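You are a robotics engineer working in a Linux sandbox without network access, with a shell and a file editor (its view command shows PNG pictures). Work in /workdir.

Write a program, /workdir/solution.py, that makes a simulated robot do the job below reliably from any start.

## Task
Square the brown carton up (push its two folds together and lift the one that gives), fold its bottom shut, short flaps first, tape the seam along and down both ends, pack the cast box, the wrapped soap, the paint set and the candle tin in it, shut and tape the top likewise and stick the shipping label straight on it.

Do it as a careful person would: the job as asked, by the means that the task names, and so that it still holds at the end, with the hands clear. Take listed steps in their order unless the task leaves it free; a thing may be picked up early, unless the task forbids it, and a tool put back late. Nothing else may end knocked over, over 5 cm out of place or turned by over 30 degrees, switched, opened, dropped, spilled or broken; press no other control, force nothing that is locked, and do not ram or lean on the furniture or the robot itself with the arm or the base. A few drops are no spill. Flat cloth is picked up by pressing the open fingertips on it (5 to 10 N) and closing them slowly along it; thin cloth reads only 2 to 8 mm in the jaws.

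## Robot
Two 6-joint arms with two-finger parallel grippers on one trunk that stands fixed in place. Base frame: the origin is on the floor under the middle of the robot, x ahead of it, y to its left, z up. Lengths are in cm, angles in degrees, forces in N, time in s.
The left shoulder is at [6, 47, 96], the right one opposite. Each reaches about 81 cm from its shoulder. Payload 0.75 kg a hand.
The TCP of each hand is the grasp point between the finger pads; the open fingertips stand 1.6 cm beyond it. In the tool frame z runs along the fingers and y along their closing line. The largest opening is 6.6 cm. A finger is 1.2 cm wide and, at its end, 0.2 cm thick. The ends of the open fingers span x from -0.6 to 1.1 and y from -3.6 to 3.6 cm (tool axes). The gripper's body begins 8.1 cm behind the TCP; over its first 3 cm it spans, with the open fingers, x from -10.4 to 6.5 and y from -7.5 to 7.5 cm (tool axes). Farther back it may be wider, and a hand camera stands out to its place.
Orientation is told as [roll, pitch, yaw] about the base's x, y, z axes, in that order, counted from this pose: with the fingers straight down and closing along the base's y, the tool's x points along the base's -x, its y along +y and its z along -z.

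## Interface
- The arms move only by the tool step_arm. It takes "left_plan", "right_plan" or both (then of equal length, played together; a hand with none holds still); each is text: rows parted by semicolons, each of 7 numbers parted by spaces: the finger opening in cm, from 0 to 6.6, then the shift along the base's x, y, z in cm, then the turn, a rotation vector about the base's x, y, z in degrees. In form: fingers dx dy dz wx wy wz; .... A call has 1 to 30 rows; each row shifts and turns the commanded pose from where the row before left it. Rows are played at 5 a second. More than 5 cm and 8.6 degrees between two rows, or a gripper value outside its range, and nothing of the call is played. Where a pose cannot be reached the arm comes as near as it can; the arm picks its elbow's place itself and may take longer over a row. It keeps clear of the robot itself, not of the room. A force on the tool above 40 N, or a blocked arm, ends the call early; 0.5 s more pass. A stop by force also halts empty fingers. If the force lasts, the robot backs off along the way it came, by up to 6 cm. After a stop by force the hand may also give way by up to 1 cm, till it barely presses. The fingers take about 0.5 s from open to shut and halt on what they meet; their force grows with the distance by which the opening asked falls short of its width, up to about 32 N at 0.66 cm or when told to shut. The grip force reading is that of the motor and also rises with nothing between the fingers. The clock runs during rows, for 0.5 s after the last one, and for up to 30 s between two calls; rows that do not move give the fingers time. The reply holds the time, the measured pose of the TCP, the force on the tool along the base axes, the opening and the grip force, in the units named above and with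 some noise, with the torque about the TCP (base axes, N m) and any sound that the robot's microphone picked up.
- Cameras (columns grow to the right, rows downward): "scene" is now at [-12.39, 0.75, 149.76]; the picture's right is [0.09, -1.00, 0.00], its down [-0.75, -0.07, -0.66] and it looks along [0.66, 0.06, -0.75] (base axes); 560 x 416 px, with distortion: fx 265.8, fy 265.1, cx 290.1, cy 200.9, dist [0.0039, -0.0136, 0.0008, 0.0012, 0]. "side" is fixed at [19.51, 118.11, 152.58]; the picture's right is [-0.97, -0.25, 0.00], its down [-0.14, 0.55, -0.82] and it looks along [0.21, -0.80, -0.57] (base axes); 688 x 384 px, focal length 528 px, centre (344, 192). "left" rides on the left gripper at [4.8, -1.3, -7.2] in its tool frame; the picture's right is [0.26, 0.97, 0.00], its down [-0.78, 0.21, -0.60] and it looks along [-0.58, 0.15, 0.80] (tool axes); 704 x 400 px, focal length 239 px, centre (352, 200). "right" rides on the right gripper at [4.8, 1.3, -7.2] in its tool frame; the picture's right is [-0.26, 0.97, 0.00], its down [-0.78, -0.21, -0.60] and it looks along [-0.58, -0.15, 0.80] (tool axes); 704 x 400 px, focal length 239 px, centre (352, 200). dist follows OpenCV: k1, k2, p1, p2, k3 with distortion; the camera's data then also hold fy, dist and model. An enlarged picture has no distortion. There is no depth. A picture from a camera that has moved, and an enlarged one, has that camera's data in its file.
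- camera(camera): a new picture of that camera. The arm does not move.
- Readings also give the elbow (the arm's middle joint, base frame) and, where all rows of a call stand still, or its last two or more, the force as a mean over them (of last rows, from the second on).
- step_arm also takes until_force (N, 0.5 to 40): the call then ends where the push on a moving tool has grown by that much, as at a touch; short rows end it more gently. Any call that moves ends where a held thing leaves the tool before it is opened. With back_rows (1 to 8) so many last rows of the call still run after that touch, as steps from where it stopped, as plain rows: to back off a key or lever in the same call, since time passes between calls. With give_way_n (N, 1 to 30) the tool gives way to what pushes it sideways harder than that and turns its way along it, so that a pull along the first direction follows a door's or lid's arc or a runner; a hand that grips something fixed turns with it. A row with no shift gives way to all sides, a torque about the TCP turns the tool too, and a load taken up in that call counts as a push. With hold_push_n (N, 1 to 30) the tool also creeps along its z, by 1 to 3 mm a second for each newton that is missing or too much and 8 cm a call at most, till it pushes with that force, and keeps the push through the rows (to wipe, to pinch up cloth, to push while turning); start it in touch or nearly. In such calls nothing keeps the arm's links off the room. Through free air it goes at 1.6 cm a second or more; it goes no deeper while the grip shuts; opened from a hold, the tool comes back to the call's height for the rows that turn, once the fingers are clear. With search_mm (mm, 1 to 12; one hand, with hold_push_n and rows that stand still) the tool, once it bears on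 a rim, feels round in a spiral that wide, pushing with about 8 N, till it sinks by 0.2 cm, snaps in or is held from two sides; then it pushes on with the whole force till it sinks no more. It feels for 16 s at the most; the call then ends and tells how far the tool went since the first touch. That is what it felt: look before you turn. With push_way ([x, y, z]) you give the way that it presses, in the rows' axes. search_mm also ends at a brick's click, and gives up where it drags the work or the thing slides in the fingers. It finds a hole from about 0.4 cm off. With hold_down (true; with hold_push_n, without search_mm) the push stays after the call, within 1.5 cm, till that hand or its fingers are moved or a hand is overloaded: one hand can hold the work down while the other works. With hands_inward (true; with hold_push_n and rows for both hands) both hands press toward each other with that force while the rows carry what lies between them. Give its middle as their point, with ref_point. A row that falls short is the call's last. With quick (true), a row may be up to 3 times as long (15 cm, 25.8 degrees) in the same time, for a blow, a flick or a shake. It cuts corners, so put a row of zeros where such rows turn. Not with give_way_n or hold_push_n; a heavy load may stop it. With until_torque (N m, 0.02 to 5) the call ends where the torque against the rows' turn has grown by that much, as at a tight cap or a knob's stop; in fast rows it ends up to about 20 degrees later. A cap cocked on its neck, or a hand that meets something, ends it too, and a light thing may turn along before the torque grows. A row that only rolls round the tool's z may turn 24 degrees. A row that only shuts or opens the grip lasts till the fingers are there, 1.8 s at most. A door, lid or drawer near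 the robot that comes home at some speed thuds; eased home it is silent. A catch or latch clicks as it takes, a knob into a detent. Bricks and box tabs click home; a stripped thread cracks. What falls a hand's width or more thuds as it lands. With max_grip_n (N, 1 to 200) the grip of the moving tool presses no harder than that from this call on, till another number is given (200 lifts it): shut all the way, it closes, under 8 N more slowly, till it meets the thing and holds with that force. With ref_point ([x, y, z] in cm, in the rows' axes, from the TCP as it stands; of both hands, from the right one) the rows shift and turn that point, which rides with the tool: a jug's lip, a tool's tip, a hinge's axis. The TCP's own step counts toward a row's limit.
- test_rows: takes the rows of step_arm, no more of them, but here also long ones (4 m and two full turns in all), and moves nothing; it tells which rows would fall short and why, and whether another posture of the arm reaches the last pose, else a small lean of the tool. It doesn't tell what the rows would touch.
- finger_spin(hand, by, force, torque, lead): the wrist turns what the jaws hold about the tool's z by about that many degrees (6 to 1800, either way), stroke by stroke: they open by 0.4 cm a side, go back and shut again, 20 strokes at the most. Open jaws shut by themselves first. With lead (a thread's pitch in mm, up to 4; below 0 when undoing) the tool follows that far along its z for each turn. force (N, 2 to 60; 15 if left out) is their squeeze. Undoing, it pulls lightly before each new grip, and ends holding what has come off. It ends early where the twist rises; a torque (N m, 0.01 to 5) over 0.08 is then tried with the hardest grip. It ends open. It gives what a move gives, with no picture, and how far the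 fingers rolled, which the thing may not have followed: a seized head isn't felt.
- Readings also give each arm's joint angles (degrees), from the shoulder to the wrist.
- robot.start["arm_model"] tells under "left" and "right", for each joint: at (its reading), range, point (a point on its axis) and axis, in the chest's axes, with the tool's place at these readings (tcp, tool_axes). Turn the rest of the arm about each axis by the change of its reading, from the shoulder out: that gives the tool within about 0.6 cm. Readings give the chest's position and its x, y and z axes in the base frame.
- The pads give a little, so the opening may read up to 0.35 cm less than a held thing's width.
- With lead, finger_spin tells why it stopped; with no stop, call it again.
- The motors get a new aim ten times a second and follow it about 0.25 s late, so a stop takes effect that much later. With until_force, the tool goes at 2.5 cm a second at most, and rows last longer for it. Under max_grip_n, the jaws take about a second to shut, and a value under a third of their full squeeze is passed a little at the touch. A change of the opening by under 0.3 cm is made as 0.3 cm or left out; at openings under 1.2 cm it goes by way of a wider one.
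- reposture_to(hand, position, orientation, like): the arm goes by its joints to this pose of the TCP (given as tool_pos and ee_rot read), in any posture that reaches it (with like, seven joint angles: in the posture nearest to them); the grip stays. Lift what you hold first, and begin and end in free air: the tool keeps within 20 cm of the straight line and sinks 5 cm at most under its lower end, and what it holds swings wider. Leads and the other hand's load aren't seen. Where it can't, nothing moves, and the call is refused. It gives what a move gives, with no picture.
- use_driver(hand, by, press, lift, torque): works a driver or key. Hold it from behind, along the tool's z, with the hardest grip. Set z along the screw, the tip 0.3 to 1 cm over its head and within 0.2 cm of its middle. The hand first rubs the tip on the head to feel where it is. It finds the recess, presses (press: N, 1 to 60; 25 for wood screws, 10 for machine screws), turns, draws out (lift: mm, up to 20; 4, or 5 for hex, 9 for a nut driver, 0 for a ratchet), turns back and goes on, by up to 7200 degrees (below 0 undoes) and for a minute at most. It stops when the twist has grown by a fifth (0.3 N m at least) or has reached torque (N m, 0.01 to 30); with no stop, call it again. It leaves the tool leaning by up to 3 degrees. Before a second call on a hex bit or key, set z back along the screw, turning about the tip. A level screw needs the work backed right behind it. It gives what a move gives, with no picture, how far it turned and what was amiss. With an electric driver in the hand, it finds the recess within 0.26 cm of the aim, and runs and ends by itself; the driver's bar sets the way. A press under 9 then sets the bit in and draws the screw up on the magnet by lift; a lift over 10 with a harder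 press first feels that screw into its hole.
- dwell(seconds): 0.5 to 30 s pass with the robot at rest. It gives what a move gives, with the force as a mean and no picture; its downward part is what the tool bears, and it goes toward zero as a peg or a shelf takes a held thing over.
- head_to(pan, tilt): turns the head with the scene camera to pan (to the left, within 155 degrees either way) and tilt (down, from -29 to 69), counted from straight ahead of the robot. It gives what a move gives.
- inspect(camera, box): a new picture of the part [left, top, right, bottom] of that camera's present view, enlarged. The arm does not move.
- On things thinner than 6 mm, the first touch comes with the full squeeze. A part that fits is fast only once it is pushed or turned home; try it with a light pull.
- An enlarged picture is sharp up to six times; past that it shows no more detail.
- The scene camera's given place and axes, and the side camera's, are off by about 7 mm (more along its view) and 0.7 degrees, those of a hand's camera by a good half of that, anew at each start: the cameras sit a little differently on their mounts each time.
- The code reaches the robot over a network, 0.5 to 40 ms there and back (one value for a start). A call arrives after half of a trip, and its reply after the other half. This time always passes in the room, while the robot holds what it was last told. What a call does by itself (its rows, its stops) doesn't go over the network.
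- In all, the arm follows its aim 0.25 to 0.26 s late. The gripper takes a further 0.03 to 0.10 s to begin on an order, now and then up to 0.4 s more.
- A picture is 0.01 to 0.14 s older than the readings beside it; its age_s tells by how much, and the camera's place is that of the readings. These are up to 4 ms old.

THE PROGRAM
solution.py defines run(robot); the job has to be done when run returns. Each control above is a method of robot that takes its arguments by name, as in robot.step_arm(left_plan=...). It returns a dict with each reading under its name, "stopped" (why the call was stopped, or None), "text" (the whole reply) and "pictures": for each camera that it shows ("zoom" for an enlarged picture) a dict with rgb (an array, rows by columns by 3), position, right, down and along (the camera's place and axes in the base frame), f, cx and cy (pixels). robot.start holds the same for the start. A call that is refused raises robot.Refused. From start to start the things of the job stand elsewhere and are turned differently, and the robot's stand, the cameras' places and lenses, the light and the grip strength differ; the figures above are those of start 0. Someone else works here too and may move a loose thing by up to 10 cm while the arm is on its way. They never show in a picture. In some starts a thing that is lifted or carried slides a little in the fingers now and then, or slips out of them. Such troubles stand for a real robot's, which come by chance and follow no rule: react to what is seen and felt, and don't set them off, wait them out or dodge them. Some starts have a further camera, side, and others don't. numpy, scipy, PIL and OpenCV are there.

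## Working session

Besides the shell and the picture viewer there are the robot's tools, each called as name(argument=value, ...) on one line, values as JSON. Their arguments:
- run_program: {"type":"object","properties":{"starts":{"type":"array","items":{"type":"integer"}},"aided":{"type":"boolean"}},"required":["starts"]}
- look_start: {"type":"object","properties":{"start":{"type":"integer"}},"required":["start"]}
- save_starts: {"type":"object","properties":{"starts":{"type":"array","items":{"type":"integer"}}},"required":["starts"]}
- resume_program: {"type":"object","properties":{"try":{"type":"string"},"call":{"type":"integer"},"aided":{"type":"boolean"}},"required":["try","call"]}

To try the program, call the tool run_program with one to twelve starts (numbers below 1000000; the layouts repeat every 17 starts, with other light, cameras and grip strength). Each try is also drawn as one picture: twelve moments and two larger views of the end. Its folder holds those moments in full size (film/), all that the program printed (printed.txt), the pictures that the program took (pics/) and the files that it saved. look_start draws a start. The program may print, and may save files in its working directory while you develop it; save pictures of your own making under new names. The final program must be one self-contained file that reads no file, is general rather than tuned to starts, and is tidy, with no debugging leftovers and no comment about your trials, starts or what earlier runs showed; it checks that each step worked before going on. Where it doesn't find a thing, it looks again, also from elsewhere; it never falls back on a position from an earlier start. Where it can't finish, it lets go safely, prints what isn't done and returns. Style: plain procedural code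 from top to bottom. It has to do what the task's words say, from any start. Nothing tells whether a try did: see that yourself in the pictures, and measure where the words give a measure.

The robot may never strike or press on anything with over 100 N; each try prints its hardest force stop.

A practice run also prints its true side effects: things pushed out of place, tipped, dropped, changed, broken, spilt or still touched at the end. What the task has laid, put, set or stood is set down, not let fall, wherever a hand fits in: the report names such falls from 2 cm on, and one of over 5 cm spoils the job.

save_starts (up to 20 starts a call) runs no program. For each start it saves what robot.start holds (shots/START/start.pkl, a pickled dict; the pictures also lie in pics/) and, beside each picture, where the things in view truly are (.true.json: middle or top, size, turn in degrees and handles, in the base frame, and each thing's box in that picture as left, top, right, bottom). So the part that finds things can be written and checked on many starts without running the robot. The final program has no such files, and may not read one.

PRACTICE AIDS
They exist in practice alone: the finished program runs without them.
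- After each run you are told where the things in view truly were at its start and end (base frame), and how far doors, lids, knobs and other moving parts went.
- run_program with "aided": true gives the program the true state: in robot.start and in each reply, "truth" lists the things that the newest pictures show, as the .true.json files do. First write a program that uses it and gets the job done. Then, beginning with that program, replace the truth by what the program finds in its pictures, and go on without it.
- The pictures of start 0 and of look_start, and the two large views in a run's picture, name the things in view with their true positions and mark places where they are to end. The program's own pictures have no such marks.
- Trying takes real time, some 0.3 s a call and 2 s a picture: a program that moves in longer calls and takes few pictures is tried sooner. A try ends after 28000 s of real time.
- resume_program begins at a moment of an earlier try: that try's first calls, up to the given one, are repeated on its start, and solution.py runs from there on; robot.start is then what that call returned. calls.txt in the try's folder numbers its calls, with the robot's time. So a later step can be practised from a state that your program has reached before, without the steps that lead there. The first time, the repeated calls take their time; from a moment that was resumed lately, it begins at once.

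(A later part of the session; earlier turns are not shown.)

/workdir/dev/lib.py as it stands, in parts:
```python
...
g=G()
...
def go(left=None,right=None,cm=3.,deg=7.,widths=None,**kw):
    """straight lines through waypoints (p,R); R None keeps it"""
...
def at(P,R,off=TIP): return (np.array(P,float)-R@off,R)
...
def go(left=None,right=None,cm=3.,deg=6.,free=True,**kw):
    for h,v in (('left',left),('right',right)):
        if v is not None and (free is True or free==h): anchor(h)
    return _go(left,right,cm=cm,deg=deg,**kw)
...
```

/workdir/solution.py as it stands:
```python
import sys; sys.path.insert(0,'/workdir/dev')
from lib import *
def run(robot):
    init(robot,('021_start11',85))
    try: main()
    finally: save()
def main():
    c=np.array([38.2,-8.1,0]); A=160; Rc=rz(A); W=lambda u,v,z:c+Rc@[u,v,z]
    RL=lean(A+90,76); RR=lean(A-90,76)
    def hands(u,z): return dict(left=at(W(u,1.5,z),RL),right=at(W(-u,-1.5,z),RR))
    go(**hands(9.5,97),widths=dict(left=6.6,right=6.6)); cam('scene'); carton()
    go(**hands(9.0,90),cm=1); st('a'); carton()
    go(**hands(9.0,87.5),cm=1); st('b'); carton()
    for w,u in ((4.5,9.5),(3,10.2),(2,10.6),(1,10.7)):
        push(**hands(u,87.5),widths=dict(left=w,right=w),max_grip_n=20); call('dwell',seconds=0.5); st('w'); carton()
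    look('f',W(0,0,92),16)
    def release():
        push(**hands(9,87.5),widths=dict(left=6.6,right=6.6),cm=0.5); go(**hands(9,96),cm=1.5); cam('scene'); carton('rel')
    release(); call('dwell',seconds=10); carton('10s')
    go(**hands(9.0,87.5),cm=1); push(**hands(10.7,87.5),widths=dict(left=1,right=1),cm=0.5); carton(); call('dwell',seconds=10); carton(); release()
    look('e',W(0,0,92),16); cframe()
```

resume_program(try="021_start11", call=85, aided=true)

```text
start 11: the program ran to its end; ended at 172 s after 27 calls; force stops 0; side effects: none; picture: runs/023_start11/film.png
truly, at the start (base frame, cm): brown carton middle [36.7, 6.3, 74.2], turned -86.0 degrees; cast box middle [25.5, 25.1, 75.5], turned -113.0 degrees; brown carton inside top [32.5, 6.0, 81.8], turned -86.0 degrees; wrapped soap middle [35.7, 46.4, 75.3], turned -97.0 degrees; paint set middle [23.5, -31.2, 75.6], turned -77.0 degrees; candle tin middle [42.9, 34.3, 75.8], turned 36.0 degrees; shipping label middle [55.2, 29.6, 81.5], turned -72.0 degrees; brown carton back bottom flap middle [29.2, -9.3, 75.1], turned to 0.0 degrees (shut 90.0, open 0.0); brown carton front bottom flap middle [28.1, 5.6, 74.2], turned to 0.0 degrees (shut 90.0, open 0.0); brown carton left bottom flap middle [28.2, 9.2, 74.8], turned to 0.0 degrees (shut 90.0, open 0.0); brown carton back wall middle [37.8, -8.6, 75.1], turned to 178.0 degrees (shut 90.0, open 0.0); brown carton left wall middle [36.4, 9.8, 74.8], turned to 2.0 degrees (shut 90.0, open 0.0); brown carton right bottom flap middle [29.9, -12.8, 74.4], turned to -0.0 degrees (shut 90.0, open 0.0); brown carton right wall middle [38.1, -12.2, 74.4], turned to 2.0 degrees (shut 90.0, open 0.0); label feeder middle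 [57.6, 30.4, 77.7], turned -72.0 degrees; brown carton left top flap middle [44.6, 10.5, 74.8], turned to 0.0 degrees (shut 90.0, open 0.0)
truly, at the end (base frame, cm): brown carton middle [35.1, -15.3, 86.4], turned -22.0 degrees; cast box middle [25.5, 27.2, 75.5], turned -107.0 degrees; brown carton inside top [37.9, -8.1, 90.6], turned -22.0 degrees; wrapped soap middle [35.7, 46.4, 75.3], turned -97.0 degrees; paint set middle [23.5, -31.2, 75.6], turned -77.0 degrees; candle tin middle [42.9, 34.3, 75.8], turned 36.0 degrees; shipping label middle [55.2, 29.6, 81.5], turned -72.0 degrees; brown carton left bottom flap middle [31.0, -5.4, 90.0], turned to 102.5 degrees (shut 90.0, open 0.0); brown carton right bottom flap middle [44.9, -10.9, 90.1], turned to 101.1 degrees (shut 90.0, open 0.0); brown carton front bottom flap middle [35.1, -15.4, 95.0], turned to -1.3 degrees (shut 90.0, open 0.0); brown carton back bottom flap middle [40.8, -1.0, 95.0], turned to -0.6 degrees (shut 90.0, open 0.0); brown carton left wall middle [27.6, -4.0, 86.4], turned to 89.7 degrees (shut 90.0, open 0.0); brown carton right wall middle [48.4, -12.2, 86.4], turned to 89.7 degrees (shut 90.0, open 0.0); brown carton back wall middle [40.8, -1.0, 86.4], turned to 90.3 degrees (shut 90.0, open 0.0); brown carton left top flap middle [27.6, -4.0, 78.2], turned to -0.0 degrees (shut 90.0, open 0.0); brown carton right top flap middle [48.4, -12.3, 78.2], turned to 0.0 degrees (shut 90.0, open 0.0)
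truly, parts that move: brown carton back bottom flap turns from 90 (shut) to 0 (open) degrees: 0 at the start, -0.6 to 0 on the way, -0.6 at the end; brown carton front bottom flap turns from 90 (shut) to 0 (open) degrees: 0 at the start, -1.4 to 0 on the way, -1.3 at the end; brown carton left bottom flap turns from 90 (shut) to 0 (open) degrees: 0 at the start, 0 to 169.6 on the way, 102.5 at the end; brown carton back wall turns from 90 (shut) to 0 (open) degrees: 178 at the start, 89.9 to 178 on the way, 90.3 at the end; brown carton left wall turns from 90 (shut) to 0 (open) degrees: 2 at the start, 2 to 90.1 on the way, 89.7 at the end; brown carton right bottom flap turns from 90 (shut) to 0 (open) degrees: -0 at the start, -0 to 168 on the way, 101.1 at the end; brown carton right wall turns from 90 (shut) to 0 (open) degrees: 2 at the start, 2 to 90.1 on the way, 89.7 at the end; brown carton left top flap turns from 90 (shut) to 0 (open) degrees: 0 at the start, 0 to 0 on the way, -0 at the end
```

```bash
cd /workdir; ./show 4 420 Z
```

```text
runs/023_start11
 87          fbf=-1 kbf=-1 lbf=72 rbf=73 ltf=-0 rtf=0 kw=90 lw=90 rw=90 | body ([35.0, -15.2, 86.4], -20.0, 90)
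 88 a        l tip [29.  -6.1 90.1] err [-0.2  0.3  0.1] F [ 2. -5.  4.] w 6.54
 88 a        r tip [47.  -9.8 90.7] err [-0.2 -0.1  0.7] F [2. 2. 4.] w 6.61
 88          fbf=-1 kbf=-1 lbf=99 rbf=92 ltf=-0 rtf=0 kw=90 lw=90 rw=90 | body ([35.0, -15.2, 86.4], -20.0, 90)
 89 b        l tip [29.1 -6.5 88.4] err [-0.1 -0.1  0.9] F [ 2. -1.  4.] w 6.54
 89 b        r tip [47.2 -9.9 87.6] err [ 0.1 -0.2  0.1] F [2. 2. 5.] w 6.61
 89          fbf=-1 kbf=-1 lbf=113 rbf=124 ltf=-0 rtf=0 kw=90 lw=90 rw=90 | body ([35.0, -15.2, 86.4], -20.0, 90)
 91 w        l tip [28.8 -6.3 87.4] err [-0.   0.  -0.1] F [ 2. -3. -0.] w 4.34
 91 w        r tip [47.4 -9.9 87.3] err [-0.2  0.1 -0.2] F [-9. -5.  1.] w 4.51
 91          fbf=-1 kbf=-1 lbf=130 rbf=132 ltf=-0 rtf=0 kw=91 lw=89 rw=89 | body ([35.1, -15.2, 86.4], -20.0, 90)
 93 w        l tip [28.2 -6.1 87.8] err [ 0.1 -0.1  0.3] F [ 6. -9.  2.] w 3.01
 93 w        r tip [ 48.3 -10.   87.5] err [-0.   0.2 -0. ] F [-8. -5.  0.] w 2.87
 93          fbf=-1 kbf=-1 lbf=142 rbf=142 ltf=-0 rtf=0 kw=92 lw=88 rw=88 | body ([35.4, -15.2, 86.4], -20.0, 90)
   ! 94 stopped in row 1 (right hand): the held thing left the tool; the commanded pose  
 95 w        l tip [27.9 -6.  87.8] err [0. 0. 0.] F [ 1. -1.  0.] w 1.99
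 95 w        r tip [ 48.6 -10.1  87.4] err [0. 0. 0.] F [2. 2. 2.] w 1.85
 95          fbf=-1 kbf=-1 lbf=150 rbf=155 ltf=-0 rtf=0 kw=91 lw=89 rw=89 | body ([35.4, -15.2, 86.4], -20.0, 90)
   ! 96 stopped in row 1 (right hand): the held thing left the tool; the commanded pose  
 97 w        l tip [27.4 -5.9 87.7] err [-0.  0. -0.] F [ 3. -3.  2.] w 1.05
 97 w        r tip [ 48.8 -10.3  87.5] err [-0.   0.1  0. ] F [-1. -0.  2.] w 1.29
 97          fbf=-1 kbf=-1 lbf=167 rbf=164 ltf=-0 rtf=0 kw=90 lw=90 rw=90 | body ([35.4, -15.3, 86.4], -20.0, 90)
100 f        fbf=-1 kbf=-1 lbf=167 rbf=164 ltf=-0 rtf=0 kw=90 lw=90 rw=90 | body ([35.4, -15.3, 86.4], -20.0, 90)
103 rel      fbf=-1 kbf=-1 lbf=96 rbf=97 ltf=-0 rtf=0 kw=90 lw=90 rw=90 | body ([35.4, -15.3, 86.4], -21.0, 90)
104 10s      fbf=-1 kbf=-1 lbf=96 rbf=97 ltf=-0 rtf=0 kw=90 lw=90 rw=90 | body ([35.4, -15.3, 86.4], -21.0, 90)
106          fbf=-1 kbf=-1 lbf=152 rbf=145 ltf=-0 rtf=0 kw=94 lw=86 rw=86 | body ([34.6, -14.8, 86.4], -22.0, 90)
107          fbf=-1 kbf=-1 lbf=170 rbf=168 ltf=-0 rtf=0 kw=90 lw=90 rw=90 | body ([35.1, -15.3, 86.5], -22.0, 90)
110 rel      fbf=-1 kbf=-1 lbf=102 rbf=101 ltf=-0 rtf=0 kw=90 lw=90 rw=90 | body ([35.1, -15.3, 86.4], -22.0, 90)
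112 e        fbf=-1 kbf=-1 lbf=102 rbf=101 ltf=-0 rtf=0 kw=90 lw=90 rw=90 | body ([35.1, -15.3, 86.4], -22.0, 90)
   frame [37.97 -8.21 86.4 ] -22.0 90
112 172.2 s inspect
10:31
```

View /workdir/v/a.png

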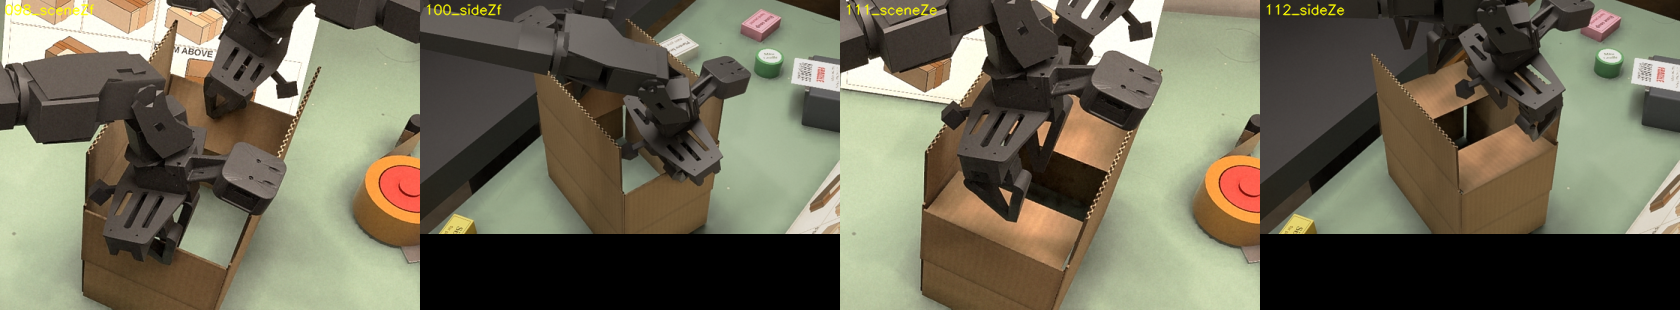

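```bash
cd /workdir
sed -e "s/('021_start11',85)/('023_start11',112)/; s/c=np.array(\[38.2,-8.1,0\]); A=160/c=np.array([38.4,-8.3,0]); A=158/" runs/022_start11/solution.py > solution.py
python3 - <<'E'
s=open('/workdir/solution.py').read()
s=s.replace("    go(left=[at(W(7,6,104)","    go(left=at(W(9,1.5,101),None or g.cmd['left'][1]),right=at(W(-9,-1.5,101),g.cmd['right'][1]))\n    go(left=[at(W(7,6,104)")
s=s.replace("go(**hands(-30,5.5),cm=1.5)","go(**hands(-30,5.5),cm=1.5,max_grip_n=200)")
open('/workdir/solution.py','w').write(s)
E
cat > /workdir/dev/quiet.txt <<'E'
E
```

```text
(no output)
```

resume_program(try="023_start11", call=112, aided=true)

```text
start 11: the program ran to its end; ended at 206 s after 31 calls; force stops 0; side effects: order carton back bottom is still touched; order gun is still touched; picture: runs/024_start11/film.png
truly, at the start (base frame, cm): brown carton middle [36.7, 6.3, 74.2], turned -86.0 degrees; cast box middle [25.5, 25.1, 75.5], turned -113.0 degrees; brown carton inside top [32.5, 6.0, 81.8], turned -86.0 degrees; wrapped soap middle [35.7, 46.4, 75.3], turned -97.0 degrees; paint set middle [23.5, -31.2, 75.6], turned -77.0 degrees; candle tin middle [42.9, 34.3, 75.8], turned 36.0 degrees; shipping label middle [55.2, 29.6, 81.5], turned -72.0 degrees; brown carton back bottom flap middle [29.2, -9.3, 75.1], turned to 0.0 degrees (shut 90.0, open 0.0); brown carton front bottom flap middle [28.1, 5.6, 74.2], turned to 0.0 degrees (shut 90.0, open 0.0); brown carton left bottom flap middle [28.2, 9.2, 74.8], turned to 0.0 degrees (shut 90.0, open 0.0); brown carton back wall middle [37.8, -8.6, 75.1], turned to 178.0 degrees (shut 90.0, open 0.0); brown carton left wall middle [36.4, 9.8, 74.8], turned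 to 2.0 degrees (shut 90.0, open 0.0); brown carton right bottom flap middle [29.9, -12.8, 74.4], turned to -0.0 degrees (shut 90.0, open 0.0); brown carton right wall middle [38.1, -12.2, 74.4], turned to 2.0 degrees (shut 90.0, open 0.0); label feeder middle [57.6, 30.4, 77.7], turned -72.0 degrees; brown carton left top flap middle [44.6, 10.5, 74.8], turned to 0.0 degrees (shut 90.0, open 0.0)
truly, at the end (base frame, cm): brown carton middle [33.9, -18.0, 86.3], turned -21.0 degrees; cast box middle [25.5, 27.2, 75.5], turned -107.0 degrees; brown carton inside top [36.6, -10.8, 90.6], turned -21.0 degrees; wrapped soap middle [35.7, 46.4, 75.3], turned -97.0 degrees; paint set middle [23.5, -31.2, 75.6], turned -77.0 degrees; candle tin middle [42.9, 34.3, 75.8], turned 36.0 degrees; shipping label middle [55.2, 29.6, 81.5], turned -72.0 degrees; brown carton left bottom flap middle [29.9, -8.4, 90.0], turned to 102.3 degrees (shut 90.0, open 0.0); brown carton back bottom flap middle [38.6, -7.5, 91.5], turned to 84.9 degrees (shut 90.0, open 0.0); red tape gun middle [44.4, -37.8, 94.4], turned 15.0 degrees; brown carton front bottom flap middle [34.9, -15.3, 93.6], turned to 50.2 degrees (shut 90.0, open 0.0); brown carton left wall middle [26.5, -6.9, 86.3], turned to 87.4 degrees (shut 90.0, open 0.0); brown carton back wall middle [40.0, -3.9, 86.4], turned to 92.6 degrees (shut 90.0, open 0.0); brown carton right bottom flap middle [43.9, -13.5, 90.1], turned to 100.9 degrees (shut 90.0, open 0.0); brown carton left top flap middle [26.5, -6.9, 78.1], turned to 0.0 degrees (shut 90.0, open 0.0); brown carton back top flap middle [40.0, -3.9, 77.8], turned to 0.9 degrees (shut 90.0, open 0.0)
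truly, parts that move: brown carton back bottom flap turns from 90 (shut) to 0 (open) degrees: 0 at the start, -0.6 to 84.9 on the way, 84.9 at the end; brown carton front bottom flap turns from 90 (shut) to 0 (open) degrees: 0 at the start, -1.4 to 90.7 on the way, 50.2 at the end; brown carton left bottom flap turns from 90 (shut) to 0 (open) degrees: 0 at the start, 0 to 169.6 on the way, 102.3 at the end; brown carton back wall turns from 90 (shut) to 0 (open) degrees: 178 at the start, 89.9 to 178 on the way, 92.6 at the end; brown carton left wall turns from 90 (shut) to 0 (open) degrees: 2 at the start, 2 to 90.1 on the way, 87.4 at the end; brown carton right bottom flap turns from 90 (shut) to 0 (open) degrees: -0 at the start, -0 to 168 on the way, 100.9 at the end; brown carton right wall turns from 90 (shut) to 0 (open) degrees: 2 at the start, 2 to 90.1 on the way, 87.4 at the end; brown carton left top flap turns from 90 (shut) to 0 (open) degrees: 0 at the start, 0 to 0 on the way, 0 at the end
```

```bash
cd /workdir; ./show 3 480 Z | sed -e 's/| body//' | grep -v "t0 \|t20 \|t60 \|t80 "
```

```text
runs/024_start11
115 pre      l tip [36.3  3.9 97.1] err [-0.5  0.2  0.4] F [2. 0. 2.] w 0.0 rerr [-0.4 -0.2 -0.4] T [ 0.05  0.08 -0.15] q [  35.   25.   90.   66.   68. -107.]
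115 pre      r tip [ 28.7 -16.   96.7] err [-0.2 -0.1  0.1] F [2. 1. 4.] w 6.58 rerr [-0.1  0.3 -0.2] T [-0.13  0.1   0.12] q [ 45. -16. 134.  41.  25. -55.]
116          fbf=-1 kbf=-1 lbf=102 rbf=101 ftf=0 ktf=1 kw=90 lw=90 rw=90  ([35.1, -15.3, 86.4], -22.0, 90)
117          fbf=0 kbf=0 lbf=102 rbf=101 ftf=0 ktf=1 kw=90 lw=90 rw=90  ([35.0, -15.0, 86.4], -22.0, 90)
118          fbf=12 kbf=11 lbf=102 rbf=101 ftf=0 ktf=1 kw=91 lw=89 rw=89  ([34.7, -14.9, 86.4], -25.0, 90)
119 t40      l tip [34.9 -1.2 96.3] err [0.3 0.6 0.6] F [-2.  9.  2.] w 0.0
119 t40      r tip [ 31.  -10.5  95.6] err [-0.1 -0.1 -0.1] F [ -5. -10.   4.] w 6.58
119          fbf=28 kbf=25 lbf=102 rbf=101 ftf=0 ktf=2 kw=91 lw=89 rw=89  ([34.7, -14.8, 86.4], -25.0, 90)
122 f        fbf=28 kbf=25 lbf=102 rbf=101 ftf=0 ktf=2 kw=91 lw=89 rw=89  ([34.7, -14.8, 86.4], -25.0, 90)
124          fbf=42 kbf=37 lbf=102 rbf=101 ftf=1 ltf=-0 kw=91 lw=89 rw=89  ([34.7, -14.9, 86.4], -25.0, 90)
125          fbf=60 kbf=49 lbf=102 rbf=101 ftf=3 ltf=-0 kw=91 lw=89 rw=89  ([34.6, -15.1, 86.4], -25.0, 90)
126 t90      l tip [33.9 -2.6 93.7] err [-0.3  0.1  1.7] F [ 2. -0. 11.] w 0.0
126 t90      r tip [31.5 -9.3 92.9] err [-0.   0.2  1. ] F [ 1.  2. 10.] w 6.58
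126          fbf=71 kbf=52 lbf=102 rbf=101 ftf=6 ltf=-0 kw=91 lw=89 rw=89  ([34.4, -15.5, 86.4], -25.0, 90)
128 f        fbf=71 kbf=52 lbf=102 rbf=101 ftf=6 ltf=-0 kw=91 lw=89 rw=89  ([34.4, -15.5, 86.4], -25.0, 90)
130 pr       l tip [33.9 -2.6 93.5] err [-0.3  0.1  1.5] F [ 2.  0. 10.] w 0.0
130 pr       r tip [31.4 -9.2 92.1] err [-0.1  0.2  0.8] F [1. 3. 8.] w 6.58
130          fbf=84 kbf=52 lbf=102 rbf=101 ftf=8 ltf=-0 kw=91 lw=89 rw=89  ([34.3, -15.7, 86.3], -25.0, 90)
132 sl       l tip [32.6 -7.3 93.4] err [0.5 0.6 0.8] F [-1. 12.  5.] w 0.0
132 sl       r tip [31.6 -9.7 91.5] err [ 0.1 -0.3  0.2] F [-0. -2.  6.] w 6.58
132          fbf=91 kbf=63 lbf=102 rbf=101 ftf=18 ltf=-0 kw=93 lw=87 rw=87  ([33.7, -18.5, 86.0], -22.0, 88)
133 pr       l tip [31.8 -7.6 92.2] err [-0.3  0.3  1.1] F [1. 1. 8.] w 0.0
133 pr       r tip [31.6 -9.7 91.4] err [ 0.1 -0.3  0.1] F [ 2. -0.  5.] w 6.61
133          fbf=91 kbf=77 lbf=102 rbf=101 ftf=18 ltf=0 kw=92 lw=88 rw=88  ([33.7, -18.5, 86.0], -22.0, 88)
134 off      l tip [31.7 -7.7 92. ] err [-0.4  0.3  0.9] F [2. 1. 6.] w 0.0
134 off      r tip [ 29.  -15.   99.3] err [-0.1  0.3 -0.2] F [ 3.  4. -1.] w 6.58
136 e        fbf=50 kbf=82 lbf=102 rbf=101 ktf=1 ltf=0 kw=93 lw=87 rw=87  ([33.8, -18.0, 86.2], -21.0, 89)
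   frame [ 36.54 -10.86  86.2 ] -21.0 89
138 red tape gun ([44.0, -37.9, 76.9], 16.0, 0, [[35.5, -42.1, 76.9]], [74.0, 79.8], 'age 24.6')
140 dn       r tip [ 39.1 -41.1  74.6] err [-0.1  0.2 -0.1] F [ 2. -0.  3.] w 6.58
143 held    roller [ 56.6 -39.6  85.8] gx [ 0.77  0.22 -0.59] rel [-4. 36.  2.] [-6.2 -1.8 -0.5] err [ 0.3  0.2 -0.8] F [ 1. -0. -8.] T [-0.18  0.13  0.01] w 2.17
143          fbf=50 kbf=85 lbf=102 rbf=101 ktf=1 ltf=0 kw=93 lw=87  ([33.9, -18.0, 86.3], -21.0, 90)
143 205.7 s camera
10:37
```

View /workdir/v/a.png

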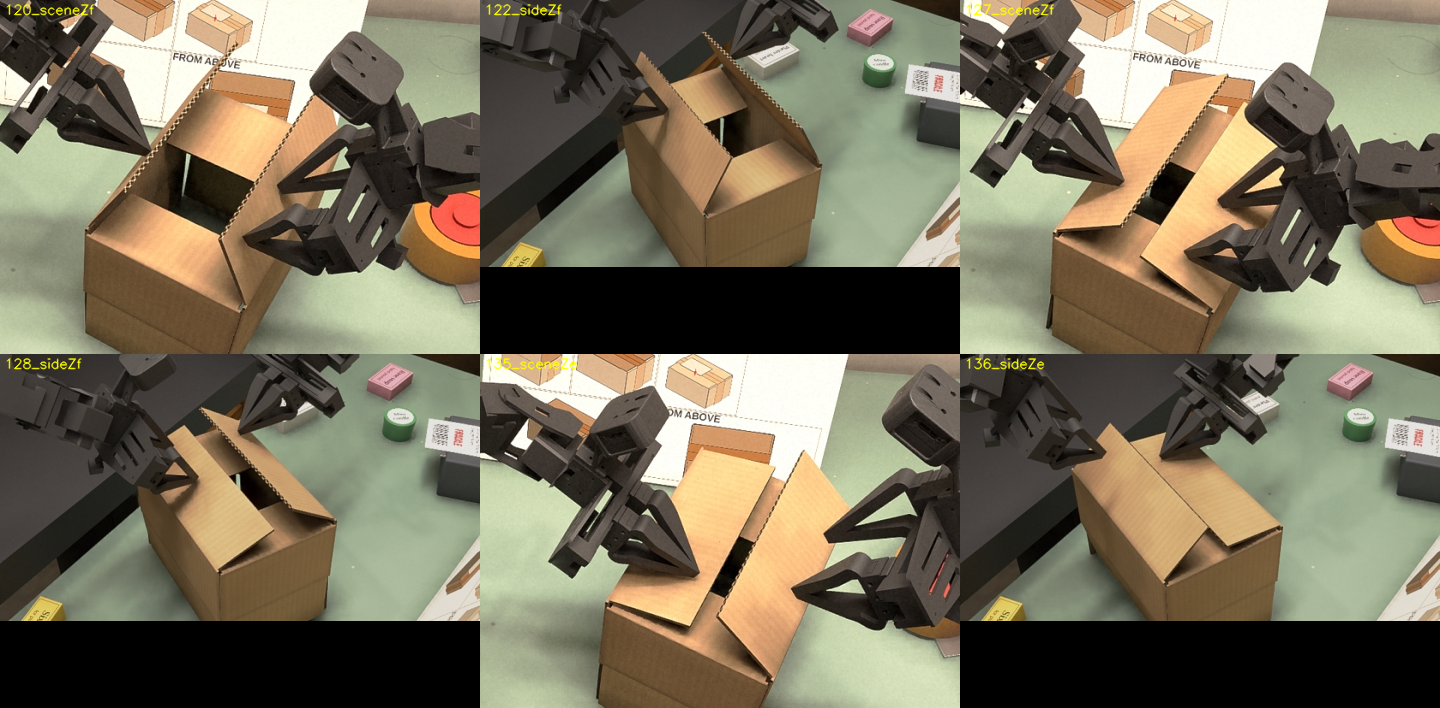

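```bash
cd /workdir; wc -l dev/*.py; cat show; ls runs
```

```text
   38 dev/kin.py
   24 dev/layouts.py
  229 dev/lib.py
   12 dev/sysid.py
   29 dev/sysid2.py
  332 total
#!/bin/bash
# show [cols] [width]: log + montage of the newest run
cd /workdir; R=$(ls -d runs/* | sort -V | tail -1); echo $R; cat $R/log.txt 2>/dev/null; grep -A30 Traceback $R/printed.txt
F=$(ls $R/my/*${3}*.png 2>/dev/null); [ -n "$F" ] && python3 mont.py v/a.png ${1:-4} ${2:-480} $F; tail -1 $R/calls.txt; date +%H:%M
002_start5
003_start5
004_start5
005_start5
006_start5
007_start5
008_start5
009_start5
010_start5
011_start5
012_start11
013_start11
014_start5
015_start5
016_start5
017_start11
018_start11
019_start11
020_start11
021_start11
022_start11
023_start11
024_start11
```

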